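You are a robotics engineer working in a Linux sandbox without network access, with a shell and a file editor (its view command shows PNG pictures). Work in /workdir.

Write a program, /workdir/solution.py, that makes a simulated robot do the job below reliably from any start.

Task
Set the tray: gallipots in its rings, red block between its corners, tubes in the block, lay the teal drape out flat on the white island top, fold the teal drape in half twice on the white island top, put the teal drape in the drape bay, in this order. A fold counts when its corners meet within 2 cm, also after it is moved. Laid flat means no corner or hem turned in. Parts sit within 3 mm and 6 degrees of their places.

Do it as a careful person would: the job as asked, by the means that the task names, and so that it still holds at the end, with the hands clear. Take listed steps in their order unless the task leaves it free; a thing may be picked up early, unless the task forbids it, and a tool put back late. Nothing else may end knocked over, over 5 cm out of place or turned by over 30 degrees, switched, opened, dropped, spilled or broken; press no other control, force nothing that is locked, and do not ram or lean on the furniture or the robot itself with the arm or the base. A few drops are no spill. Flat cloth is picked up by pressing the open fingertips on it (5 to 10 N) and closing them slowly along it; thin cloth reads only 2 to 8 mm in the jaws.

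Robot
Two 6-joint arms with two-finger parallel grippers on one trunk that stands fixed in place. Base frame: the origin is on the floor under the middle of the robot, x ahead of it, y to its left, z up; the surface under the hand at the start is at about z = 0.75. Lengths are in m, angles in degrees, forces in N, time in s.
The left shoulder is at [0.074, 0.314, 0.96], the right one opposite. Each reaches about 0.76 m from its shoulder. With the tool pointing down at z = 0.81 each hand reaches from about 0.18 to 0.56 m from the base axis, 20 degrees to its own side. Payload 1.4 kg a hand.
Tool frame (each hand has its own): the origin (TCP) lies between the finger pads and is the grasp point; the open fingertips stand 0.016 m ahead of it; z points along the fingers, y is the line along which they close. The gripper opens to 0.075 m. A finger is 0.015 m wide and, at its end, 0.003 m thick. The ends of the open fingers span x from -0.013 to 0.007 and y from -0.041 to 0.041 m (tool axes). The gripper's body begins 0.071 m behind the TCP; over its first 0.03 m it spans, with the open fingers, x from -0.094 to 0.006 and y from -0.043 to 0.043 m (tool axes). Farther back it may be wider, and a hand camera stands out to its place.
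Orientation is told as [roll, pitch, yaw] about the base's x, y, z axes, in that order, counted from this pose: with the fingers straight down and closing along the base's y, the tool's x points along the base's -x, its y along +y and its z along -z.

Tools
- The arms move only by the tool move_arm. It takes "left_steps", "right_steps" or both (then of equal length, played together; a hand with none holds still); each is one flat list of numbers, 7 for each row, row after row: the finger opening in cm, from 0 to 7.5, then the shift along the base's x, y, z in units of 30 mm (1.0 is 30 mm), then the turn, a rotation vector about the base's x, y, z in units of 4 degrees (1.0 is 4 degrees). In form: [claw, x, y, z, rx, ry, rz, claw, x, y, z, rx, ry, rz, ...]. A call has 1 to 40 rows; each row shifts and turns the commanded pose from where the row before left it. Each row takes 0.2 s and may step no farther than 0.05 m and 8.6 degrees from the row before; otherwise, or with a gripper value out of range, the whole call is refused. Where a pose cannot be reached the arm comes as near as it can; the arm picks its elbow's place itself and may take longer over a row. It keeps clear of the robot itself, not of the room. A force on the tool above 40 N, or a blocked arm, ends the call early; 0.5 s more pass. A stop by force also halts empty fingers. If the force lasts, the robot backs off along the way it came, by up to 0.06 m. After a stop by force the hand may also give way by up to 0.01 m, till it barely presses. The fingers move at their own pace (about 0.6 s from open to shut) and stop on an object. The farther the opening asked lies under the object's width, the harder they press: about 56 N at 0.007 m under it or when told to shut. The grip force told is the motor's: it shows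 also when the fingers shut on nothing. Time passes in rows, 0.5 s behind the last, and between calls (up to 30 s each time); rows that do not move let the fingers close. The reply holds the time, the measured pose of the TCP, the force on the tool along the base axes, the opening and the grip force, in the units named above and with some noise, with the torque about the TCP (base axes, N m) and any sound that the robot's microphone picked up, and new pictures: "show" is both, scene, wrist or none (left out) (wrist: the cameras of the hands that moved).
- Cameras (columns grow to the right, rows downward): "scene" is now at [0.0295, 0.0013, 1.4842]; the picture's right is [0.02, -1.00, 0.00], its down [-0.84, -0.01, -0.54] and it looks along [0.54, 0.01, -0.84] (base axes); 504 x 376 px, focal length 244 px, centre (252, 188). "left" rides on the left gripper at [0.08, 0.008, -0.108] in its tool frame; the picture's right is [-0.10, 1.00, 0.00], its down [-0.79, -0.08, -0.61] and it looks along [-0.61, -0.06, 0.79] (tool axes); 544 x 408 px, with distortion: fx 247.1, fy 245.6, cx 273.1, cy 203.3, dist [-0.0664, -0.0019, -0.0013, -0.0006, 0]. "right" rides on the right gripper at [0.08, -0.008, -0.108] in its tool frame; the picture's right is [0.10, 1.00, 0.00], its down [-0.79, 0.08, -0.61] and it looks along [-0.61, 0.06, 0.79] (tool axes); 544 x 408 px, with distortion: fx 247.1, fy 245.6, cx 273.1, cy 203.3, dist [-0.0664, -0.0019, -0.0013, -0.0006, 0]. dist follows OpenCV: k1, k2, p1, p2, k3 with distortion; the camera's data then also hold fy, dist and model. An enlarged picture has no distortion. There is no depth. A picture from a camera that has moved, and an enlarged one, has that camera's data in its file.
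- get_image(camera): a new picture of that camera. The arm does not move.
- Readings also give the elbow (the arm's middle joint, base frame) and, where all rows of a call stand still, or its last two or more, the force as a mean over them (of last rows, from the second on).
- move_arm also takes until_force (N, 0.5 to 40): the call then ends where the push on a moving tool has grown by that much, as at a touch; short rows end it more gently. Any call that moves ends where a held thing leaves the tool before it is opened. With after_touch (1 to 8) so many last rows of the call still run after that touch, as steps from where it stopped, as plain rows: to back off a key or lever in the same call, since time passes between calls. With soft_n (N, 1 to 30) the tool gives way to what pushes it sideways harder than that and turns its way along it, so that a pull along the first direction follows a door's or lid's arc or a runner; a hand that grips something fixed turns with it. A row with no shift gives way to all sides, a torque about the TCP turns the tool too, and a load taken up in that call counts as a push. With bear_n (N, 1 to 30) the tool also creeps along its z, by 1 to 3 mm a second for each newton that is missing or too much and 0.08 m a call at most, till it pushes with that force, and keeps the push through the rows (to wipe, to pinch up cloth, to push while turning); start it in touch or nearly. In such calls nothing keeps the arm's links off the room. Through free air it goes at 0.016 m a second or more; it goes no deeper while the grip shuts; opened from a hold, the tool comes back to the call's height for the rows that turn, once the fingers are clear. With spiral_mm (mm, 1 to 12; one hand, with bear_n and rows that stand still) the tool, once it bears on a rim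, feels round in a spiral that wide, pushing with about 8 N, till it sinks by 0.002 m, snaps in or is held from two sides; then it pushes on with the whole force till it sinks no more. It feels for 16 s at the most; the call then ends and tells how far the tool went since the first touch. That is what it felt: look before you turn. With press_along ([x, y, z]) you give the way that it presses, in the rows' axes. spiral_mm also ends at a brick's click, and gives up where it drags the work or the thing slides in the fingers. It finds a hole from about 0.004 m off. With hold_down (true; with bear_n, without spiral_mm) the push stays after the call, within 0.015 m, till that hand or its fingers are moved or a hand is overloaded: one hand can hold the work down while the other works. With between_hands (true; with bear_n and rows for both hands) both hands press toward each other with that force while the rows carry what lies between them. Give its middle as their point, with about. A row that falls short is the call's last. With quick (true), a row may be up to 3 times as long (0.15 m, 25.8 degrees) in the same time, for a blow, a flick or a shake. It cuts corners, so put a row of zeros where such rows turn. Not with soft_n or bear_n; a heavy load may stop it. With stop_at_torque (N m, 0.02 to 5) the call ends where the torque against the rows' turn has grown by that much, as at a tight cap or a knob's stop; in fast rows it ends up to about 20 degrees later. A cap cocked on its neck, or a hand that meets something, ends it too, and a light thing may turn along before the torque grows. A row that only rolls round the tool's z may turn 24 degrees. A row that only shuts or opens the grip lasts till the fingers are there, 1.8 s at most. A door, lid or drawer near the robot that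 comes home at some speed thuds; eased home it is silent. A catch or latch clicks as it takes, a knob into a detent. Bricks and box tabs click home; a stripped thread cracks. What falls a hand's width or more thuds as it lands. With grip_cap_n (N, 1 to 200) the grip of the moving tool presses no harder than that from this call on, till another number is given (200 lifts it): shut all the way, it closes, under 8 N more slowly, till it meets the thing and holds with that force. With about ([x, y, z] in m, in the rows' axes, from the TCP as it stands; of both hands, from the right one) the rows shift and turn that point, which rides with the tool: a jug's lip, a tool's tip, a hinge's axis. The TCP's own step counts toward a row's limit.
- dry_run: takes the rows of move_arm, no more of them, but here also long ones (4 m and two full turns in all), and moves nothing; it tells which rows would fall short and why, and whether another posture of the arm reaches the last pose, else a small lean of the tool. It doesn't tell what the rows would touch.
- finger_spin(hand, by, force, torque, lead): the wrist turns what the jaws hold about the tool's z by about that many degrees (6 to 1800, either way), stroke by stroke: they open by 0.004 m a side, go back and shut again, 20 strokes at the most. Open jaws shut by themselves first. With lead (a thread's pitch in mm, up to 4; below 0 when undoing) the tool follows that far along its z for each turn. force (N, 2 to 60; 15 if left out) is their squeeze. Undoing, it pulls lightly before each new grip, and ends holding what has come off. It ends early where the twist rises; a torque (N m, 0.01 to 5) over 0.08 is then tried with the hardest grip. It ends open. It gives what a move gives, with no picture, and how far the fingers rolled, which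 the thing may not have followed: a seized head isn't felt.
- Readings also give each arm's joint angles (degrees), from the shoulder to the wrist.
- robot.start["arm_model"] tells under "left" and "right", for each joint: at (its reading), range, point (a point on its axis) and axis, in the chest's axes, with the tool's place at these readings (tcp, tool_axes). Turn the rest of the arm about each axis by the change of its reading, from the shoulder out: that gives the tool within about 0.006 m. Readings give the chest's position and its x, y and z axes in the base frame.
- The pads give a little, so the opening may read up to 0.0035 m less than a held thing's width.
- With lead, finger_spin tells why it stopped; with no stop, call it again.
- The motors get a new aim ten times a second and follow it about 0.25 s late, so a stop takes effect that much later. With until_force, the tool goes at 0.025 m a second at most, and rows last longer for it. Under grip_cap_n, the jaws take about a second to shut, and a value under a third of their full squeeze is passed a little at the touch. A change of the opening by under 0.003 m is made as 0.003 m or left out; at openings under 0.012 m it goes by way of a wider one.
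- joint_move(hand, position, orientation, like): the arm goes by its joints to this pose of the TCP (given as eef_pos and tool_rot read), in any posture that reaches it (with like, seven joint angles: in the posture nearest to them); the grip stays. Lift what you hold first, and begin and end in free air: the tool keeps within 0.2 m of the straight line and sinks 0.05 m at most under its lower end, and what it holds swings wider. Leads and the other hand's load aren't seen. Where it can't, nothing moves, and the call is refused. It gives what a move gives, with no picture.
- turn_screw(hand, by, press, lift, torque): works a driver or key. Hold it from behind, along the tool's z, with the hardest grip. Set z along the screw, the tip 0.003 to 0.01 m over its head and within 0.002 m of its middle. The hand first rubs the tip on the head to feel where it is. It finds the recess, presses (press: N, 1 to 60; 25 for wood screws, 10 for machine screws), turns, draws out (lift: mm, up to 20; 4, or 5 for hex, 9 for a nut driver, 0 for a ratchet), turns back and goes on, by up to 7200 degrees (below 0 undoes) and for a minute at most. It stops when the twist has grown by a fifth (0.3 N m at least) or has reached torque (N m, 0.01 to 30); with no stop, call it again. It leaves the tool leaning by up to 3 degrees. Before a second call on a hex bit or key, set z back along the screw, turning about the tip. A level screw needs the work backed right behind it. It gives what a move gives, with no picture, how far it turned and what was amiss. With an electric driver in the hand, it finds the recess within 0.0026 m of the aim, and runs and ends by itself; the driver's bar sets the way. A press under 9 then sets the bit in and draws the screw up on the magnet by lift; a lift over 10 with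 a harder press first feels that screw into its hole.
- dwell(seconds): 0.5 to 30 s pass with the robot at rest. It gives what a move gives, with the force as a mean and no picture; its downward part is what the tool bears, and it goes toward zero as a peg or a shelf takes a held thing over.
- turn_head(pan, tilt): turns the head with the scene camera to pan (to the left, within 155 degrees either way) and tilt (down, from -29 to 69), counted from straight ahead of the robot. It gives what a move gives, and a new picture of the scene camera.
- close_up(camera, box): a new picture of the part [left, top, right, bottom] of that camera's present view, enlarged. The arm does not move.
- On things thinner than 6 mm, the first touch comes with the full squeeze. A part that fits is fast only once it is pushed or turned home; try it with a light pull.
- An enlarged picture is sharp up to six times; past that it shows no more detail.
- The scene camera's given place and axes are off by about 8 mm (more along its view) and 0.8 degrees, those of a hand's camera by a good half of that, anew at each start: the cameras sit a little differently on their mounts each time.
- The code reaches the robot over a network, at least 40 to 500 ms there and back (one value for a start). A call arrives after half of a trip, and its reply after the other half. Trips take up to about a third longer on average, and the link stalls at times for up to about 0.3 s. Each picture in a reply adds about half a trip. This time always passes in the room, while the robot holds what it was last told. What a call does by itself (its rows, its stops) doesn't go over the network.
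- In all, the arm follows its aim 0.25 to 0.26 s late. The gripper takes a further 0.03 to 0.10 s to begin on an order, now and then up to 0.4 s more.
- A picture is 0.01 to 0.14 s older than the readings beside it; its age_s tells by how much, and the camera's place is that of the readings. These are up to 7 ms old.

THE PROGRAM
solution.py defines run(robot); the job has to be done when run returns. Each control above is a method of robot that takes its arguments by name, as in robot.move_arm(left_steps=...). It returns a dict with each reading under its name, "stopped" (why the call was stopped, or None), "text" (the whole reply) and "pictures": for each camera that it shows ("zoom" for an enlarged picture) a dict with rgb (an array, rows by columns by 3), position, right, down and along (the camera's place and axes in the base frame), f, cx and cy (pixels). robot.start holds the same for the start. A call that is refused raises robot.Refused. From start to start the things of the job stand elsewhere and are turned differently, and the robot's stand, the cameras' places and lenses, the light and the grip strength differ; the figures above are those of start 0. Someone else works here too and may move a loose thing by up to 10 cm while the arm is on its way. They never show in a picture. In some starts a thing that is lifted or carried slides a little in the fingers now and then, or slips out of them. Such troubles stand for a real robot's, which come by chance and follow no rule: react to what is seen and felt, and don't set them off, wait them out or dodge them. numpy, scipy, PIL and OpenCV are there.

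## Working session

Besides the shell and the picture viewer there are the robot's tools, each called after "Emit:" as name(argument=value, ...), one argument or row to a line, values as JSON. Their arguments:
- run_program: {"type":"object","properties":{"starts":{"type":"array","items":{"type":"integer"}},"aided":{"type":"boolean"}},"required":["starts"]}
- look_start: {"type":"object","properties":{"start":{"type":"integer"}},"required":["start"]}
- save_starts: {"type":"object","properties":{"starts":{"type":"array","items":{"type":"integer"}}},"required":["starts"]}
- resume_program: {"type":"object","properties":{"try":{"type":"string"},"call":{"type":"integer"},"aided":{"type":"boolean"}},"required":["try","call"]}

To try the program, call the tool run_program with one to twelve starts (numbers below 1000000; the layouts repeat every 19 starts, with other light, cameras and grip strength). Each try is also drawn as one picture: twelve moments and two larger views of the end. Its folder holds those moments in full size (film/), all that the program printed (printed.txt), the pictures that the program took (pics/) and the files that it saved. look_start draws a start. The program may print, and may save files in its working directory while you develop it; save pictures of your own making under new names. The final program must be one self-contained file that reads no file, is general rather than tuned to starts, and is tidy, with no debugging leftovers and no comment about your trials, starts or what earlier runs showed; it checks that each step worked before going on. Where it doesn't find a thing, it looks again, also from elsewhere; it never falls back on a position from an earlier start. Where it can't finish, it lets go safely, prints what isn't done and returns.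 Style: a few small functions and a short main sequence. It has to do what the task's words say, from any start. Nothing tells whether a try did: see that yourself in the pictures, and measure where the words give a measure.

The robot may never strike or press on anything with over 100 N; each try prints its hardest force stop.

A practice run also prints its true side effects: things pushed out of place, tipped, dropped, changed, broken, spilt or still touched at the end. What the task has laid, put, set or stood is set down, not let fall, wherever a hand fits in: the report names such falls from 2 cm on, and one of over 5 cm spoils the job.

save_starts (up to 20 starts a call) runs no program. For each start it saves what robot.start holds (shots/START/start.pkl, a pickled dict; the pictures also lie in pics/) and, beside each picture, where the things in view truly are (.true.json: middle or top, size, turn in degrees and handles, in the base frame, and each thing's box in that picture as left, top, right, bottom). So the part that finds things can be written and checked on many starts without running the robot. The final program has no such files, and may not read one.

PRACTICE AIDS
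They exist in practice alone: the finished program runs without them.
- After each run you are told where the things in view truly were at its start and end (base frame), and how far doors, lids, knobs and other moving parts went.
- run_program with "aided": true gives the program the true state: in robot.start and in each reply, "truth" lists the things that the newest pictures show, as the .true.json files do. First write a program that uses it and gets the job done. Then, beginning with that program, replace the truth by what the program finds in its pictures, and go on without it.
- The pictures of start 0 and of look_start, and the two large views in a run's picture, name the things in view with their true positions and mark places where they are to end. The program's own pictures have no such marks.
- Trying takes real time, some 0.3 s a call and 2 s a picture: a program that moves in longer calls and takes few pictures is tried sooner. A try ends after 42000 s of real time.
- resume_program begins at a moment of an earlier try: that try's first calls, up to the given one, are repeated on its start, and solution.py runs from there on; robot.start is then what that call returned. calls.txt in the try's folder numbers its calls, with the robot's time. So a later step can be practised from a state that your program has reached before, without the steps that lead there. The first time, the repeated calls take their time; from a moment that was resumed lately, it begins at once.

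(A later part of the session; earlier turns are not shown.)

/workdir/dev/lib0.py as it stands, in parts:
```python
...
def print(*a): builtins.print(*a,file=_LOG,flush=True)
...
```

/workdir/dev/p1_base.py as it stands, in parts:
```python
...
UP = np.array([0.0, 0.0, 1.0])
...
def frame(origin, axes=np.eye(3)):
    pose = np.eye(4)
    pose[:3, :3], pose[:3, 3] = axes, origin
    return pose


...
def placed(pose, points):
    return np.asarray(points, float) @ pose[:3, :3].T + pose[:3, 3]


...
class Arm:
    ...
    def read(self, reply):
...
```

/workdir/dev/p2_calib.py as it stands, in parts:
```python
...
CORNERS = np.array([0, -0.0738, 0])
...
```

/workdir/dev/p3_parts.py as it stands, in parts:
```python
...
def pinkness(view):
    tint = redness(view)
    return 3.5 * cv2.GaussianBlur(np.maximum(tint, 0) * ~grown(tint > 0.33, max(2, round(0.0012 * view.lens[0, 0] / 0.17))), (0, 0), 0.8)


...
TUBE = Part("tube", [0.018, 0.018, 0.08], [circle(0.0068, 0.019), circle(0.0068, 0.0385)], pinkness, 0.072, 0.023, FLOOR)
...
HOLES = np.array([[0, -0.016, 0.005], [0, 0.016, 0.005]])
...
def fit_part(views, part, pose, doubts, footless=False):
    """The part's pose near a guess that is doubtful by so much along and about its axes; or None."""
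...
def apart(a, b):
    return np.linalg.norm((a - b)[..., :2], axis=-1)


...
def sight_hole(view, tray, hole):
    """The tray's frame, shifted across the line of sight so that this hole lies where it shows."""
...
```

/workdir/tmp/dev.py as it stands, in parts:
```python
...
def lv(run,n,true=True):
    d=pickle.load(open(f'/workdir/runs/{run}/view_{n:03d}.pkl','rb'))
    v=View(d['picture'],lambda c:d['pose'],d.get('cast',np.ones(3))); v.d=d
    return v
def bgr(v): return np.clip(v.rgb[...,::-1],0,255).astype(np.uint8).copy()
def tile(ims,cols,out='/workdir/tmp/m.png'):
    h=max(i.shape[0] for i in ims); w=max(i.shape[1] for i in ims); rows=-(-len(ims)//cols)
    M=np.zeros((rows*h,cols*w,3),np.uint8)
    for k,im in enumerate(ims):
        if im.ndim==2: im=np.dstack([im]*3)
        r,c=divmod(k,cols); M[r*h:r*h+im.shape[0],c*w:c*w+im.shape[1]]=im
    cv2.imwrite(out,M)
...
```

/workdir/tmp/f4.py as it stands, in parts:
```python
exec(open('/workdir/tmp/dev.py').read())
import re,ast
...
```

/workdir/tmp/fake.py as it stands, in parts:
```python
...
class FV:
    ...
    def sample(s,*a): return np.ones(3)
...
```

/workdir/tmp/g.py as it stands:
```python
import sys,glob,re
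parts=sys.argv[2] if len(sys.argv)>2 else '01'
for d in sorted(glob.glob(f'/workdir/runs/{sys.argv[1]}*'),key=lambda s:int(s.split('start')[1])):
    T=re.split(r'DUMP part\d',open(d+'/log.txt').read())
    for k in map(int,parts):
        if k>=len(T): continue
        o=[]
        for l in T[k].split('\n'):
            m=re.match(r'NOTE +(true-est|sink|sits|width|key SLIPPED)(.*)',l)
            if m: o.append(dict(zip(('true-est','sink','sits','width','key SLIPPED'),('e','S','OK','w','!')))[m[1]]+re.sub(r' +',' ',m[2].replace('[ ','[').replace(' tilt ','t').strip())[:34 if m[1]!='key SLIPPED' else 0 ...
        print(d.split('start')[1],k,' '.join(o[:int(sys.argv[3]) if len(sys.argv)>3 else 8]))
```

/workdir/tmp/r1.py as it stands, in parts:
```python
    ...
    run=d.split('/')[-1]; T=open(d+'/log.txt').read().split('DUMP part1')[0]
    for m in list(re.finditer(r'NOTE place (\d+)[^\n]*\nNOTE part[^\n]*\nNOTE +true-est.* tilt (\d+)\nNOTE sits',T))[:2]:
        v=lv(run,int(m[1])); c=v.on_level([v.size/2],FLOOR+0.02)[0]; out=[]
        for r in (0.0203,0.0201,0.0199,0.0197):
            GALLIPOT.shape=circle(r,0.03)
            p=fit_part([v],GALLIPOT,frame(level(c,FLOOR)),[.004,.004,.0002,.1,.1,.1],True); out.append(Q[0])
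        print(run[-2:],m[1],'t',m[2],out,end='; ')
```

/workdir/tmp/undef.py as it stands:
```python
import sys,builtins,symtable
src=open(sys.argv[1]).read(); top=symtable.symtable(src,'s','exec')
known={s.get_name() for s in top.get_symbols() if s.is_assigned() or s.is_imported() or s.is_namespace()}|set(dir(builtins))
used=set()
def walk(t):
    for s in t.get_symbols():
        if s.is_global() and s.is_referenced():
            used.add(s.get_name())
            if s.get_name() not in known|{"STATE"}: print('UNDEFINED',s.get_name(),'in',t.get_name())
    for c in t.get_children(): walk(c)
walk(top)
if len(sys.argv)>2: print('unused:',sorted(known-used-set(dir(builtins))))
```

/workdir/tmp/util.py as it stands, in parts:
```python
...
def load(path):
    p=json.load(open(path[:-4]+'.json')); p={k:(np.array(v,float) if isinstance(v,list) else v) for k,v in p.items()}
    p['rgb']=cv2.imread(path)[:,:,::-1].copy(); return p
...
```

```bash
cd /workdir && cat > tmp/a10.py <<'EOF'
exec(open('/workdir/tmp/dev.py').read())
import re
def log(*a): pass
Q=[]
def quality(s): Q[:]=np.round(s).astype(int).tolist()
ims=[]
for f in sorted(glob.glob('/workdir/runs/100_*/log.txt')+glob.glob('/workdir/runs/095_*/log.txt')):
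    r=f.split('/')[-2]; T=open(f).read()
    if 'DUMP part2' not in T: continue
    tray=pickle.load(open(f'/workdir/runs/{r}/part2.pkl','rb'))['tray']; line=r[-2:]
    for k,(a,b) in enumerate(re.findall(r'NOTE place (\d+)[^\n]*\n#[^\n]*\nNOTE place (\d+)[^\n]*\nNOTE part[^\n]*\nNOTE    true[^\n]*\nNOTE sits',T.split('DUMP part2')[1])[:2]):
        goal=frame(CORNERS+HOLES[k]); vs=[lv(r,int(a)),lv(r,int(b))]
        for v in vs: v.pose=tray@np.linalg.inv(sight_hole(v,tray,goal[:3,3]))@v.pose
        line+=' |'
        for some in (vs,vs[:1],vs[1:]):
            Q[:]=[]; p=fit_part(some,TUBE,tray@goal,[0.004,0.004,0.0002,0.01,0.01,0.01],True)
            line+=f" {Q} {None if p is None else round(1000*apart(p[:3,3],(tray@goal)[:3,3]),1)}"
        line+=' p'+str([round(float(np.median(v.sample(pinkness(v),placed(tray@goal,[np.outer(np.linspace(0.028,0.036,5),UP)])))),2) for v in vs])
        if r[-2:] in('50','53'): ims+=[cv2.resize(bgr(v),None,fx=0.5,fy=0.5) for v in vs]
    print(line.replace(', ',','))
tile(ims,6)
EOF
python3 tmp/a10.py
```

```text
20 | [39,-5] None [41] 0.3 [22] 2.2 p[0.4,0.41] | [12,-25] None [59] 4.4 [23] 2.5 p[0.29,0.35]
25 | [38,0] 0.8 [51] 0.6 [24] 2.5 p[0.55,0.43] | [61,17] 0.3 [19] 5.9 [19] 1.5 p[0.56,0.37]
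29 | [37,-3] None [34] 0.6 [28] 2.2 p[0.57,0.43] | [18,0] 0.2 [32] 0.8 [21] 1.8 p[0.49,0.36]
32 | [22,0] 0.4 [21] 0.4 [20] 1.6 p[0.49,0.4] | [47,-16] None [6] 2.5 [21] 1.9 p[0.5,0.32]
33 | [20,-1] None [30] 0.1 [16] 1.8 p[0.66,0.39] | [30,21] 0.4 [29] 1.1 [21] 1.6 p[0.59,0.41]
34 | [37,-3] None [40] 0.0 [3] 2.1 p[0.51,0.47] | [32,-8] None [39] 1.0 [24] 2.1 p[0.49,0.36]
35 | [27,-11] None [40] 0.4 [16] 1.6 p[0.52,0.38] | [60,16] 0.5 [15] 3.7 [21] 1.8 p[0.56,0.34]
37 | [31,-3] None [32] 0.8 [14] 1.6 p[0.65,0.52] | [28,-9] None [8] 4.7 [19] 1.5 p[0.63,0.4]
38 | [3,-30] None [9] 0.6 [13] 1.9 p[0.57,0.49] | [46,-2] None [6] 3.3 [20] 1.5 p[0.64,0.42]
41 | [19,-1] None [8] 1.2 [16] 2.0 p[0.58,0.37] | [6,10] 0.2 [10] 1.4 [18] 1.3 p[0.42,0.36]
43 | [62,-3] None [64] 0.6 [20] 2.2 p[0.53,0.38] | [35,18] 0.3 [31] 0.9 [20] 1.5 p[0.49,0.32]
46 | [52,-4] None [50] 0.7 [20] 2.4 p[0.56,0.44] | [42,-11] None [13] 7.1 [22] 1.7 p[0.54,0.37]
47 | [40,-3] None [44] 0.1 [19] 2.0 p[0.55,0.45] | [63,20] 0.8 [17] 3.7 [21] 1.9 p[0.54,0.39]
50 | [22,-2] None [22] 1.0 [18] 2.5 p[0.52,0.4]
51 | [51,-5] None [30] 0.6 [15] 2.1 p[0.52,0.41] | [31,3] 0.5 [38] 0.9 [20] 1.5 p[0.47,0.35]
52 | [18,0] 0.3 [19] 0.5 [7] 2.1 p[0.73,0.4] | [52,21] 0.8 [59] 0.9 [22] 1.5 p[0.61,0.44]
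53 | [-5,1] None [22] 3.6 [19] 1.7 p[0.81,0.41] | [-14,-20] None [26] 4.3 [22] 2.0 p[0.82,0.44]
54 | [56,-2] None [49] 0.3 [24] 2.1 p[0.55,0.45] | [26,17] 0.4 [53] 1.1 [20] 1.7 p[0.5,0.36]
55 | [8,-2] None [37] 0.6 [22] 2.3 p[0.39,0.33] | [49,0] 0.5 [49] 0.6 [21] 1.5 p[0.41,0.3]
```

View /workdir/tmp/m.png

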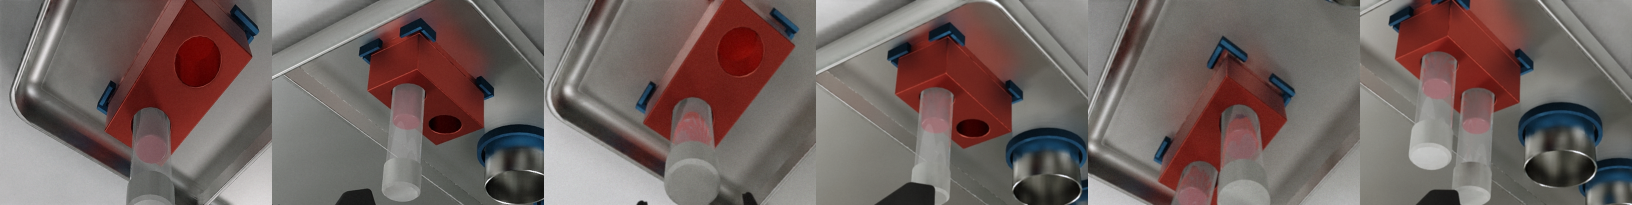

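```bash
cd /workdir && python3 tmp/g.py 100 01 12 | sed -E 's/w0.0[0-9]* lean [0-9.]* J3 [0-9.]*//; s/ -?0\.[0-9]?\]/]/g' | cut -c1-220 | grep -E "^(37|38|43|47|54)"; python3 tmp/g.py 100 2 14 | grep -E "^(37|38|47|54)" | cut -c1-330
```

```text
37 0  e[0.6 -0.5 -2.2]t0 e[-0.5 -0.4 0. ]t2 S[-0.8 0.6 1. ] S[1.7 -1. 0. ] e[-1.3 0.4]t0 OK[0.2 -1. -0.1 -2.5 -3.] e[-1.1 0.6]t0 OK[0. -1. -0.1 -2.7 -2.8] e[-0.9 0.4]t0 OK[-0. -0.9 0.1 -2.7 -2.6] e[-0.8 0.5]t0
37 1  e[0.1 -0.4 -1.2]t0 e[-0.3 -0.5]t2 S[-2.1 0.3 1.5] S[-1.6 0.2] e[-1.3 0.6]t0 OK[-0.3 0. -0.3 -3.3 -0.9]
38 0  e[0.5 -0.1]t1 e[-0.4 -0.]t1 S[-1.9 0.1] S[-1.3 0.1] e[-1.4 0.3 -0. ]t0 OK[-0.8 0.1 -0. -2.5 -3.4] e[-1.2 0.2]t0 OK[-0.8 0.3 -0.2 -2.6 -2.9] e[-0.9 0.4]t0 OK[-1.1 0. 0.4 -2.5 -2.5]
38 1  e[-0. -0.]t0 e[-1.2 -0.1]t1 S[-0.3 -0.1 1. ] S[-0.1 0.2] e[-0.6 1.4]t0 OK[0.3 -0. -0.7 -2.1 -0.1]
43 0  e[0.9 -0.8 -1.2]t0 e[-0.2 -0.4]t0 S[-1.8 0.4] S[-1. 0.5] e[-0.4 -0.2]t0 OK[-1.3 0.2 -0.3 -0.8 -1.4]
43 1  e[-0. -0.1 -1.9]t1 e[-0.6 -0.4]t2 S[-1.9 0.2 1.4] S[-1.6 0.2] e[-1.7 -0.1 1.1]t3 OK[0.8 -0.2 -0.1 0.2 1.5]
47 0  e[1. -0.3 -1.8]t0 e[0.1 -0.3]t2 S[-1.2 1.2 1.4] S[-1.1 1.] e[-0.1 0.3]t0 OK[-0.5 0.8 -0.1 -1.1 -1.2]
47 1  e[0.1 0.1 -1.1]t0 e[-0.9 0.3]t2 S[-0.7 0.3] S[-1. 0.2 0. ] e[-0.6 -0.4 1. ]t3 OK[0.4 -0.2 -0. 1.7 0.6]
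54 0  e[1. -0.4 -1.9]t0 e[-0.3 -0.6]t1 S[-1.4 0.1] S[-1. 0.3 0. ] e[-1.1 0.4 -0. ]t0 OK[-0.9 0.1 0. -2.8 -2.5] e[-1. 0.4]t0 OK[-1. 0.1 -0.1 -2.6 -2.8] e[-0.8 1.1]t0 OK[-1. -0.6 0.3 -2.5 -2.]
54 1  e[0.2 -0.6 -1.9]t0 e[-0.3 -0.4]t1 S[-1.7 0.2 1.3] S[-1.5 0.] e[-0.6 -0.1]t0 OK[-0.7 0.2 -0.5 -1.4 -0.2]
37 2 w0.0597 lean 0.0 J3 72.0 e[-0.6 -0.1 0.3]t2 e[-0.6 -0.8 -0.2]t2 S[-0.5 0.6 1.1] S[-1.1 -0.5 0.5] e[1.1 0.5 -0.1]t0 OK[-1.2 -0.3 0.1 -0.9 0.8 -1.3]
38 2 w0.0599 lean 0.0 J3 91.0 e[-0.5 -0. 1. ]t1 e[-0.6 0.3 -0.4]t3 S[-0.8 -0.3 2.1] S[-0.5 0.1 1.1] e[-0.4 -0.2 -0.1]t0 OK[-0. -0.7 0.1 -0.3 -0.3 -1.1]
47 2 w0.0599 lean 0.0 J3 87.0 ! ! w0.0598 lean 0.0 J3 110.0 e[-1.3 -0.2 0.8]t1 e[-0.5 0.3 0.2]t2 S[-1.3 1. 1.1] S[-0.9 1.1 0.2] e[0.1 0.2 0. ]t0 OK[-0.3 -0.1 -0. -0.5 0.6 -0.9]
54 2 w0.0597 lean 0.0 J3 80.0 e[-0.7 0.1 0.5]t1 e[0.5 -0.1 -0.1]t2 S[-0.7 0.5 2. ] S[-1.1 0.1 1. ] e[-0.5 -0. 0.2]t0 OK[-0.7 0.2 -0.2 -0.7 0.2 0.1]
```

```bash
cd /workdir && cat f.sh b.sh r.sh && cat tmp/ed.py && cat dev/p3_parts.py
```

```text
#!/bin/bash
# final build: parts without the development hooks
cd /workdir; python3 - <<'PY'
import re,glob
s=''.join(open(f).read() for f in sorted(glob.glob('dev/p[0-9]_*.py')))
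s=re.sub(r'^ *log\(.*\n','',s,flags=re.M)
s=re.sub(r"\bV\('\w+', ((?:[^()]|\([^()]*\))*)\)",r'\1',s)
s=re.sub(r'\n{4,}','\n\n\n',s)
open('solution.py','w').write(s)
PY
python3 -m py_compile solution.py && python3 tmp/undef.py solution.py x; wc solution.py
#!/bin/bash
# development build: parts + debug hooks + experiment
cd /workdir; cat dev/p[0-9]_*.py dev/dbg.py "$@" > solution.py; python3 -m py_compile solution.py && python3 tmp/undef.py solution.py && date
#!/bin/bash
# resume build: r.sh 065_2:fold1,065_0:flat files...
cd /workdir; python3 - "$1" <<'PY'
import sys,base64,pickle,re
L=[]
for item in sys.argv[1].split(','):
    r,d=item.split(':'); r=r.replace('_','_start')
    st=pickle.load(open(f'runs/{r}/{d}.pkl','rb')); st['name']=d
    st['time']=float(re.search(rf"^{st['n']} ([0-9.]+)",open(f'runs/{r}/calls.txt').read(),re.M).group(1))
    L.append(base64.b64encode(pickle.dumps(st))); print(r,d,'call',st['n'],st['time'])
open('tmp/state.py','w').write(f'STATE={L!r}\n')
PY
shift; ./b.sh tmp/state.py "$@"
import re
def load(n):
    global s,path
    import glob; path=glob.glob(f'/workdir/dev/{n}*.py')[0]; s=open(path).read()
def save(): open(path,'w').write(s)
def rep(a,b):
    global s
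    assert s.count(a)==1,(s.count(a),a)
    s=s.replace(a,b); save()
def cut(name,new=''):
    global s
    m=re.search(rf'^def {name}\(.*?(?=^[^\s]|\Z)',s[:],re.S|re.M); s=s[:m.start()]+(new.strip('\n')+'\n\n\n' if new else '')+s[m.end():]; save()


# ---------------------------------------------------------------- seeing the parts

def circle(radius, z, count=36):
    angles = np.linspace(0, 2 * np.pi, count, endpoint=False)
    return np.c_[radius * np.cos(angles), radius * np.sin(angles), np.full(count, z)]


def darkness(view):
    return -np.log(np.max(colours(view), axis=0) + 30) / 2


def redness(view):
    red, green, _ = colours(view)
    return (red - green) / (red + green + 20)


def pinkness(view):
    tint = redness(view)
    return 3.5 * cv2.GaussianBlur(np.maximum(tint, 0) * ~grown(tint > 0.33, max(2, round(0.0012 * view.lens[0, 0] / 0.17))), (0, 0), 0.8)


class Part:
    """A kind of part. Its frame is in the middle of its foot; `shape` spans what stands out in `tint`."""

    def __init__(self, name, size, shape, tint, grip_at, sunk, foot=TOP):
        self.name, self.size, self.shape, self.tint = name, np.array(size), np.vstack(shape), tint
        self.grip_at, self.sunk, self.foot = grip_at, sunk, foot

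    def balls(self, pose):
        """Balls that cover the part."""
        spare = np.maximum(self.size - self.size[0], 0.008) / 2
        middles = [[0, y, self.size[2] / 2 + z] for y in spare[1] * np.linspace(-1, 1, 3)
                   for z in spare[2] * np.linspace(-1, 1, 4)]
        return np.c_[placed(pose, middles), np.full(len(middles), self.size[0] / 2)]


GALLIPOT = Part("gallipot", [0.042, 0.042, 0.03], circle(0.0199, 0.03), darkness, 0.027, MARK_HEIGHT)
BLOCK = Part("red block", [0.032, 0.06, 0.028],
             [[x, y, z] for x in (-0.0159, 0.0159) for y in (-0.0298, 0.0298) for z in (0, 0.028)], redness, 0.026, MARK_HEIGHT)
TUBE = Part("tube", [0.018, 0.018, 0.08], [circle(0.0068, 0.019), circle(0.0068, 0.0385)], pinkness, 0.072, 0.023, FLOOR)
HOLE = Part("hole", [0.018, 0.018, 0], circle(0.009, 0), darkness, 0, 0)
HOLES = np.array([[0, -0.016, 0.005], [0, 0.016, 0.005]])


def hull_sides(pixels):
    """The corners of the convex hull of some pixels, with each side's run and outward normal."""
    corners = pixels[cv2.convexHull(pixels.astype(np.float32), returnPoints=False)[:, 0]]
    runs = np.roll(corners, -1, axis=0) - corners
    return corners, runs, unit(runs[:, ::-1] * [1, -1] + 1e-9)


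def edges_round(view, tint, pixels, reach, skip, thin):
    """The clearest edges or thin lines, so many pixels in or out from a hull, that lie against something light.

    Sides between two corners that are marked in `skip` are left out.
    """
    corners, runs, normals = hull_sides(pixels)
    skip = np.isin(corners[:, 0], pixels[skip, 0])
    ends = np.r_[0, np.cumsum(np.linalg.norm(runs, axis=1) * ~(skip & np.roll(skip, -1)))]
    places = np.interp(np.linspace(0, ends[-1], 120, endpoint=False), ends, np.arange(len(ends)))
    side, steps = places.astype(int), np.arange(-reach - 2, reach + 2.1, 0.5)
    lines = (corners[side] + runs[side] * (places % 1)[:, None])[:, None] + normals[side][:, None] * steps[:, None]
    profile = sample(tint, lines)
    if thin:
        profile = cv2.blur(profile, (1, 3)) - 0.9 * cv2.blur(profile, (17, 3))
    fall = profile[:, :-6] - profile[:, 6:]
    best, top = fall.argmax(1), fall.max(1)
    weight = np.maximum(fall - 0.6 * top[:, None], 0) * (np.abs(np.arange(fall.shape[1]) - best[:, None]) < 5)
    edges = np.einsum("ij,ijk->ik", weight, lines[:, 3:-3]) / (weight.sum(1, keepdims=True) + 1e-9)
    beyond = sample(view.rgb[..., 0], (edges + 2 * normals[side])[None])[0]
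    return edges[(top > 0.07) & (best % (fall.shape[1] - 1) > 0) & (beyond > 50) & view.shows(edges)]


def fit_part(views, part, pose, doubts, footless=False):
    """The part's pose near a guess that is doubtful by so much along and about its axes; or None."""
    shape, doubts, change = part.shape, np.array(doubts), np.zeros(6)
    skip = footless & (shape[:, 2] < shape[:, 2].max())
    tints = {view: part.tint(view) for view in views}
    pixel = {view: np.linalg.norm(placed(pose, shape.mean(0)) - view.origin) / view.lens[0, 0] for view in views}

    def moved(change):
        return pose @ frame(UP * part.grip_at + change[:3], turn(change[3:])) @ frame(-UP * part.grip_at)

    def misses(view, change):
        corners, _, normals = hull_sides(view.project(placed(moved(change), shape)))
        return (edges[view] @ normals.T - (corners * normals).sum(1)).max(1) * pixel[view]

    def costs(change):
        return np.concatenate([scale * np.arctan(misses(view, change) / scale) / (pixel[view] + 0.0005)
                               for view in views] + [change / doubts])
    for reach in (0.008, 0.004, 0.002, 0.0012):
        edges = {view: edges_round(view, tints[view], view.project(placed(moved(change), shape)), reach / pixel[view], skip,
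                                   part is GALLIPOT) for view in views}
        if min(map(len, edges.values())) < 30:
            return None
        scale = max(reach / 3, *pixel.values())
        change = least_squares(costs, change, x_scale=doubts, max_nfev=15).x
    spare = [np.sum(np.abs(misses(view, change)) < max(0.0004, pixel[view])) - 40 - 15000 * pixel[view] for view in views]
    log(quality(spare))
    return moved(change) if min(spare) > 0 else None


def rim_votes(view, grid):
    """How well a gallipot's rim, with something dark inside, shows round each point of a millimetre grid."""
    blur = max(0.5, 0.0004 * view.lens[0, 0] / np.linalg.norm(view.origin - grid[0, 0]))
    red, _, blue = (view.sample(colour, grid) for colour in colours(view, blur))
    shade, votes, dark = np.log(red + 20), [], []
    slope = cv2.Sobel(shade, -1, 0, 1) + 1j * cv2.Sobel(shade, -1, 1, 0)
    edges = slope ** 2 / (np.abs(slope) ** 2 + 0.25) * ~grown(np.abs(blue - red) > 0.3 * (blue + red + 20), 2)
    for way in circle(1, 0, 32)[:, :2]:
        inner, rim, outer = (-np.round(way * radius).astype(int) for radius in (16, 20, 25))
        votes.append(cv2.GaussianBlur(np.roll((edges / complex(*way) ** 2).real, rim, (0, 1)), (0, 0), 1.2))
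        dark.append(np.clip((np.roll(shade, outer, (0, 1)) - np.roll(shade, inner, (0, 1))) / 0.3, -1, 1))
    return (np.mean(votes, 0) - np.std(votes, 0) / 2 + np.mean(dark, 0) / 15) * view.shows(view.project(grid))


def rim_guesses(view, low, high, depths=(0,)):
    """Where gallipots stand between two corners of a level patch, or so much nearer; the clearest first."""
    grid = grid_of(*map(np.arange, low[:2], high[:2], [0.001] * 2), FLOOR + GALLIPOT.size[2])
    sight, found, poses = unit(view.origin - grid.mean((0, 1))), [], []
    for depth in depths:
        votes = rim_votes(view, grid + sight * depth)
        peaks = (votes >= cv2.dilate(votes, np.ones((31, 31)))) & (votes > 0.13)
        found += zip(-votes[peaks], (grid[peaks] + sight * depth - UP * GALLIPOT.size[2]).tolist())
    for _, point in sorted(found):
        poses += [frame(point)] * all(apart(pose[:3, 3], point) > 0.035 for pose in poses)
    return poses


def patch_guesses(view, part):
    """Where patches of the part's tint and of about its size show."""
    for blob in blobs(part.tint(view) > 0.25, 12):
        points = view.on_level(pixels_of(blob), part.foot + part.shape[:, 2].mean())
        middle, sides, angle = cv2.minAreaRect(flat_points(points))
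        if 0.5 < min(sides) / np.ptp(part.shape[:, 0]) < 2.5:
            yaw = wrapped(angle + 90 * (sides[0] > sides[1]), 180) if part is BLOCK else 0
            yield frame(level(middle, part.foot), turn(UP * np.radians(yaw)))


def find_parts(view, part, low, high, height_doubt=0.0003, known=()):
    """The poses of all parts of a kind that stand between two corners of a level patch."""
    guesses = rim_guesses(view, low - 0.03, high + 0.03, (-0.01, 0, 0.01)) if part is GALLIPOT else patch_guesses(view, part)
    tilt = 0.04 if part is GALLIPOT else 1e-3
    doubts = [0.01, 0.01, height_doubt, tilt, tilt, 0.3 if part is BLOCK else 1e-3]
    poses = (fit_part([view], part, guess, doubts) for guess in (*known, *guesses)
             if np.all((low[:2] < guess[:2, 3]) & (guess[:2, 3] < high[:2])))
    return [pose for pose in poses if pose is not None]


def around(point, radius):
    return point + radius * np.vstack([np.eye(3), -np.eye(3)])


def apart(a, b):
    return np.linalg.norm((a - b)[..., :2], axis=-1)


def nearest(poses, point):
    return min(poses, key=lambda pose: apart(pose[:3, 3], point), default=None)


def upright(point, yaw):
    return frame(point, turn(UP * np.radians(yaw)))


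def survey_parts(rig, tray):
    """The poses of the parts on and beside the tray, kind by kind, as the head sees them."""
    low, high = tray[:3, 3] - [0.13, 0.15, 0], tray[:3, 3] + [0.48, 0.3, 0]
    view = rig.zoom([low, high, level([low[0], high[1]], TOP + 0.06), level([high[0], low[1]], TOP)])
    return {GALLIPOT: rim_guesses(view, low, high)[:len(RINGS)]} | {part: find_parts(view, part, low, high) for part in (BLOCK, TUBE)}


def sight_hole(view, tray, hole):
    """The tray's frame, shifted across the line of sight so that this hole lies where it shows."""
    for part, place, doubt in ((BLOCK, CORNERS, 0.004), (HOLE, hole + UP * TUBE.sunk, 0.0007)):
        seen = fit_part([view], part, tray @ frame(place), [doubt] * 3 + [0.001, 0.001, 0.02], True)
        if seen is not None:
            sight = unit(seen[:3, 3] - view.origin)
            tray = shifted(tray, np.cross(sight, np.cross(seen[:3, 3] - placed(tray, place), sight)))
    return tray


# ---------------------------------------------------------------- setting the parts

PLACES = [(GALLIPOT, RINGS[1]), (GALLIPOT, RINGS[0]), (BLOCK, CORNERS), (TUBE, CORNERS + HOLES[0]), (TUBE, CORNERS + HOLES[1])]
FINGER = [[-0.002, 0.012], [-0.008, 0], [0.003, 0], [-0.02, -0.02], [-0.006, -0.02], [0.008, -0.02],
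          [-0.038, -0.045], [-0.02, -0.045], [0, -0.045], [0.018, -0.045]]


def rim_balls(tray):
    rim = np.vstack([np.linspace(a, b, 24) for a, b in zip(TRAY_RIM, np.roll(TRAY_RIM, 1, axis=0))])
    return np.c_[placed(tray, rim) - UP * 0.006, np.full(len(rim), 0.01)]


def finger_balls(hand, opening):
    points = [[x, side * (opening / 2 + 0.001), z] for x, z in FINGER for side in (-1, 1)]
    return np.c_[placed(hand, points), np.full(len(points), 0.005)]


def backed(hand, distance):
    return shifted(hand, unit(UP - hand[:3, 2]) * distance)


def easiest(arm, options):
    """The first of some lists of poses that the arm takes at ease, else the least awkward one."""
    best = (np.inf, None)
    for poses in options:
        strain = max(arm.strain(pose) for pose in poses)
        if strain == 0:
            return poses
        best = min(best, (strain, poses), key=lambda found: found[0])
    if best[1] is None:
        raise Failed(f"a place is out of the {arm.side} arm's reach")
    return best[1]


def choose_part(rig, tray, step):
    """Where the part for this step stands; all else on the table becomes an obstacle."""
    part, place = PLACES[step]
    for _ in head_views(rig):
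        found = survey_parts(rig, tray)
        log('NOTE survey', [len(x) for x in found.values()])
        done = [kind.balls(tray @ frame(spot)) for kind, spot in PLACES[:step]]
        loose = [pose for pose in found[part]
                 if all(kind is not part or apart(pose[:3, 3], placed(tray, spot)) > 0.02 for kind, spot in PLACES[:step])]
        chosen = nearest(loose, placed(tray, place))
        if chosen is not None:
            others = [kind.balls(pose) for kind in found for pose in found[kind] if apart(pose[:3, 3], chosen[:3, 3]) > 0.02]
            rig.left.obstacles = np.vstack([rim_balls(tray), *done, *others])
            return chosen
    raise Failed(f"no {part.name} was found standing free")


def choose_grasp(arm, part, pose):
    """The handiest pose of the hand round a part that leaves the fingers room."""
    point = placed(pose, UP * part.grip_at)
    yaws = arm.bearing(point) + np.array([0, -25, 25, -50, 50, -75, 75])
    if part is BLOCK:
        yaws = [wrapped(heading(pose[:3, 0]), 180)]
    hands = (hand_pose(point, yaw, lean) for yaw in yaws for lean in range(0, 51, 5))
    return easiest(arm, ([hand, shifted(hand, UP * 0.04), backed(hand, 0.09)] for hand in hands
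                         if ball_gap(finger_balls(hand, arm.opening), arm.obstacles) > -0.005 * (part is BLOCK)))[0]


def check_held(arm, part):
    if abs(arm.width - part.size[1]) > 0.005:
        raise Slipped(f"the {part.name} is not in the fingers")


def take(rig, arm, part, pose):
    """Closes in on a part, looking at it again and again, and lifts it; returns its pose in the hand."""
    arm.opening = min(OPEN, part.size[1] + 0.02)
    hand = choose_grasp(arm, part, pose)
    rig.travel({arm: backed(hand, 0.09)})
    for back in (0.035, 0, None):
        view = rig.zoom(around(placed(pose, part.shape.mean(0)), 0.05), arm)
        doubt = 0.03 if back else 0.012
        seen = nearest(find_parts(view, part, pose[:3, 3] - doubt, pose[:3, 3] + doubt, 0.01, [pose] * (not back)), pose[:3, 3])
        log('NOTE see', part.name, view.n, QUALITY, None if seen is None else (seen[:3, 3] * 1000).round(1))
        if seen is None:
            raise Slipped(f"the {part.name} is not where it was seen")
        twist = wrapped(heading(seen[:3, 1]) - heading(hand[:3, 1]), 180) if part is BLOCK else 0
        hand = frame(placed(seen, UP * part.grip_at), turn(UP * np.radians(twist)) @ hand[:3, :3])
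        pose = upright(seen[:3, 3], heading(hand[:3, 1]) - 90)
        if back is not None:
            if rig.move({arm: [backed(hand, back)]}, speed=0.06):
                raise Slipped(f"the hand met something on its way to the {part.name}")
            rig.settle({arm: backed(hand, back)}, 0.002, 2)
    held = np.linalg.inv(arm.pose) @ pose
    held[1, 3] = 0
    rig.grip([arm], 0, grip_cap_n=20)
    log('NOTE width', arm.width, 'lean', np.degrees(np.arccos(-hand[2, 2])).round(), 'J3', np.degrees(arm.angles[2]).round())
    check_held(arm, part)
    rig.move({arm: [shifted(hand, UP * (0.042 if part is TUBE else 0.03))]}, speed=0.05)
    check_held(arm, part)
    return held


def bring(rig, arm, part, held, tray, place):
    """Carries the part over its place, no higher than need be; returns how it is to be turned on the tray."""
    spins = {GALLIPOT: (0, -25, -50, -90), BLOCK: (0, 180), TUBE: (-50, -70, -90)}[part]
    hand = np.linalg.inv(held)
    end, = easiest(arm, ([tray @ upright(place, spin) @ hand] for spin in spins))
    start = arm.pose
    for height in TOP + np.array([0.03, 0.05, 0.07, 0.1]):
        way = np.linspace(level((start @ held)[:3, 3], height), level(placed(tray, place), height), 40)
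        below = apart(way[:, None], arm.obstacles[:, :3]).min(0) < part.size[1] / 2 + arm.obstacles[:, 3] + 0.008
        if np.max(arm.obstacles[below, 2:].sum(1), initial=0) < height - 0.004:
            break
    over = shifted(end, UP * max(height - (end @ held)[2, 3], part.sunk + (0.03 if part is TUBE else 0.02)))
    rig.move({arm: [backed(start, max(0, height - (start @ held)[2, 3])), over]}, speed=0.12)
    check_held(arm, part)
    return heading((np.linalg.inv(tray) @ end @ held)[:3, 0])


def watch(rig, part, pose, tray, goal, doubts, footless):
    """The poses of a part, or None, and of the tray, as the left hand sees them; both hands look at a tube."""
    points, views = np.vstack([around(placed(at, UP * 0.02), 0.055) for at in (pose, tray @ goal)]), []
    for arm in rig.arms if part is TUBE else [rig.left]:
        view = rig.zoom(points, arm)
        if part is TUBE:
            seen = sight_hole(view, tray, goal[:3, 3])
        else:
            whole = rig.look(arm)
            marks = sight_marks(whole, tray, 0.01)
            seen = whole.pose @ np.linalg.inv(marks[0]) if marks else tray
        log('NOTE place', view.n, (gap(tray @ goal, seen @ goal) * 1000).round(1)[:3])
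        tray = seen if arm is rig.left else tray
        view.pose = tray @ np.linalg.inv(seen) @ view.pose
        views.append(view)
    seen = fit_part(views, part, pose, doubts, footless)
    if seen is None and part is TUBE:
        seen = fit_part(views[1:], part, pose, doubts, footless)
    log('NOTE part', QUALITY, None if seen is None else (gap(pose, seen) * ([1000] * 3 + [57.3] * 3)).round(1))
    log(check(part, tray, pose if seen is None else seen))
    return seen, tray


def levers_of(arm, point):
    """How a point that rides with the hand moves as base, shoulder and elbow turn."""
    joints, axes, _ = arm.chain(arm.angles + arm.offsets)
    return np.cross(axes, point - joints)[:3].T


def line_up(rig, arm, foot, mouth, play):
    """Sets base and elbow so that the shoulder alone takes a point in the hand to a mouth just below it.

    Slow joints go in jerks, so this is done by trial; returns the number of trials. A blocked hand backs off.
    """
    way = np.sign(arm.way[:3])
    for count in range(80):
        point = placed(arm.pose, foot)
        levers, above = levers_of(arm, point), point[2] - mouth[2]
        short = np.linalg.solve(levers, mouth - point)
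        aside = np.linalg.norm(levers - np.outer(levers[:, 1], levers[2] / levers[2, 1]), axis=0)
        step = np.clip(short * 0.7, -0.006, 0.006) * (np.abs(short) * aside > play)
        step[1] = (np.sign(0.011 - above) + np.sign(0.002 - above)) * 0.0006 / levers[2, 1]
        log('creep', (1000 * (point - mouth)).round(1), (short * aside * 1000).round(1), np.degrees(arm.aim - arm.angles).round(2))
        if not (step.any() or way.any()) or arm.width < 0.005:
            break
        if np.abs(arm.aim - arm.angles)[:3].max() > 0.033:
            rig.move({arm: [shifted(arm.pose, UP * 0.012)]}, speed=0.05, learn=False)
            break
        rig.play({arm: [arm.aim + np.r_[step + (np.sign(step) - way) * FRICTION[:3] / 2, 0, 0, 0]]})
        way, arm.way = np.sign(step), np.zeros(6)
    log('NOTE creep', count, (1000 * (point - mouth)).round(1))
    return count


def sink(rig, arm, foot, ends):
    """Takes a point in the hand through these places with the wrist at rest; returns how far it fell short."""
    point, aim, aims = placed(arm.pose, foot), arm.aim, []
    levers = levers_of(arm, point)
    for run in np.diff([point, *ends], axis=0):
        count = 1 + int(np.linalg.norm(run) / 0.004)
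        step = np.r_[np.linalg.solve(levers, run) / count, 0, 0, 0]
        way = np.sign(step) * (np.abs(step) > 0.002)
        aim, arm.way = aim + (way - arm.way) * FRICTION / 2, way
        aims += [aim + step * (index + 1) for index in range(count)]
        aim = aims[-1]
    rig.play({arm: aims})
    log('NOTE sink', (1000 * (placed(arm.pose, foot) - ends[-1])).round(1))
    return (placed(arm.pose, foot) - ends[-1])[2]


def put(rig, arm, part, held, tray, goal):
    """Lowers the held part into its place, looking at both on the way; begins anew if it catches on the rim."""
    for _ in range(8):
        for looks in range(6):
            seen, tray = watch(rig, part, arm.pose @ held, tray, goal, [0.004, 0.002, 0.004, 0.02, 0.05, 0.02], part is TUBE)
            held = held if seen is None else np.linalg.inv(arm.pose) @ seen
            mouth, foot = placed(tray @ goal, UP * part.sunk), held[:3, 3]
            arc = levers_of(arm, mouth)[:, 1] / levers_of(arm, mouth)[2, 1]
            if not looks:
                over = upright(mouth + arc * 0.013, heading((tray @ goal)[:3, 0]))
                rig.move({arm: [over @ np.linalg.inv(held)]}, speed=0.05)
            trials = line_up(rig, arm, foot, mouth, 0.0004 + 0.0001 * looks if part is TUBE and looks else 0.001)
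            check_held(arm, part)
            if looks and (not trials or part is not TUBE):
                break
        point, depth = placed(arm.pose, foot), min(part.sunk, 0.008)
        if sink(rig, arm, foot, [point - arc * (point[2] - mouth[2] + 0.0015), mouth - UP * depth]) < depth / 2:
            sink(rig, arm, foot, [mouth - UP * (part.sunk - 0.001)])
            return tray
        rig.move({arm: [shifted(arm.pose, UP * 0.022)]}, speed=0.05, learn=False)
    raise Failed(f"the {part.name} does not go into its place")


def sits(rig, arm, part, tray, goal):
    """Lets go of the part, and tells whether it stands in its place; one that leans on the rim is nudged in."""
    hand, top = arm.pose, frame(UP * min(part.size[2], 0.04))
    shift, tilt = (0.004, 0.2) if part is TUBE else (0.0019, 0.065)
    for _ in range(4):
        rig.grip([arm], min(OPEN, part.size[1] + 0.012))
        rig.move({arm: [shifted(hand, UP * 0.035)]}, speed=0.05, learn=False)
        pose, tray = watch(rig, part, tray @ goal, tray, goal, [0.004, 0.004, 0.0002, 0.1, 0.1, 0.1], True)
        off = np.ones(6) if pose is None else gap(tray @ goal @ top, pose @ top)
        log('NOTE sits', (off * ([1000] * 3 + [57.3] * 3)).round(1))
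        if np.linalg.norm(off[:2]) < shift and np.linalg.norm(off[3:]) < tilt:
            return True
        if part is TUBE or np.linalg.norm(off[:2]) > 0.008:
            break
        log('NOTE key nudge')
        rig.move({arm: [hand]}, speed=0.05, learn=False)
        rig.grip([arm], 0)
        rig.move({arm: [shifted(arm.pose, unit(level(off, 0)) * 0.004)]}, speed=0.02, learn=False)
    return False


def withdraw(rig, arm):
    """Opens the fingers and takes the hand up and back to its resting place."""
    if arm.opening == 0:
        rig.grip([arm], min(OPEN, arm.width + 0.014))
    rig.move({arm: [backed(arm.pose, max(0, TOP + 0.125 - arm.point[2]))]}, speed=0.12)
    rig.travel({arm: rest_pose(arm)})


def set_part(rig, tray, step):
    part, place = PLACES[step]
    arm = rig.left
    for _ in range(6):
        try:
            pose = choose_part(rig, tray, step)
            if part is TUBE:
                rig.travel({rig.right: hand_pose(placed(tray, place) + UP * 0.16 - toward(50) * 0.19, 50, 17)})
            held = take(rig, arm, part, pose)
            goal = upright(place, bring(rig, arm, part, held, tray, place))
            seated = sits(rig, arm, part, put(rig, arm, part, held, tray, goal), goal)
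        except Slipped:
            log('NOTE key SLIPPED', sys.exc_info()[1])
            seated = False
        for hand in rig.arms if part is TUBE else [arm]:
            withdraw(rig, hand)
        if seated:
            return
    raise Failed(f"a {part.name} would not sit in its place")


def set_tray(rig, tray):
    for step in range(len(PLACES)):
        set_part(rig, tray, step)
        log(stage(rig, tray, f'part{step}'))
    for arm in rig.arms:
        arm.obstacles = np.vstack([rim_balls(tray), *(part.balls(tray @ frame(place)) for part, place in PLACES)]) + [0, 0, 0, 0.003]
    rig.grip([rig.left], OPEN, grip_cap_n=200)
```

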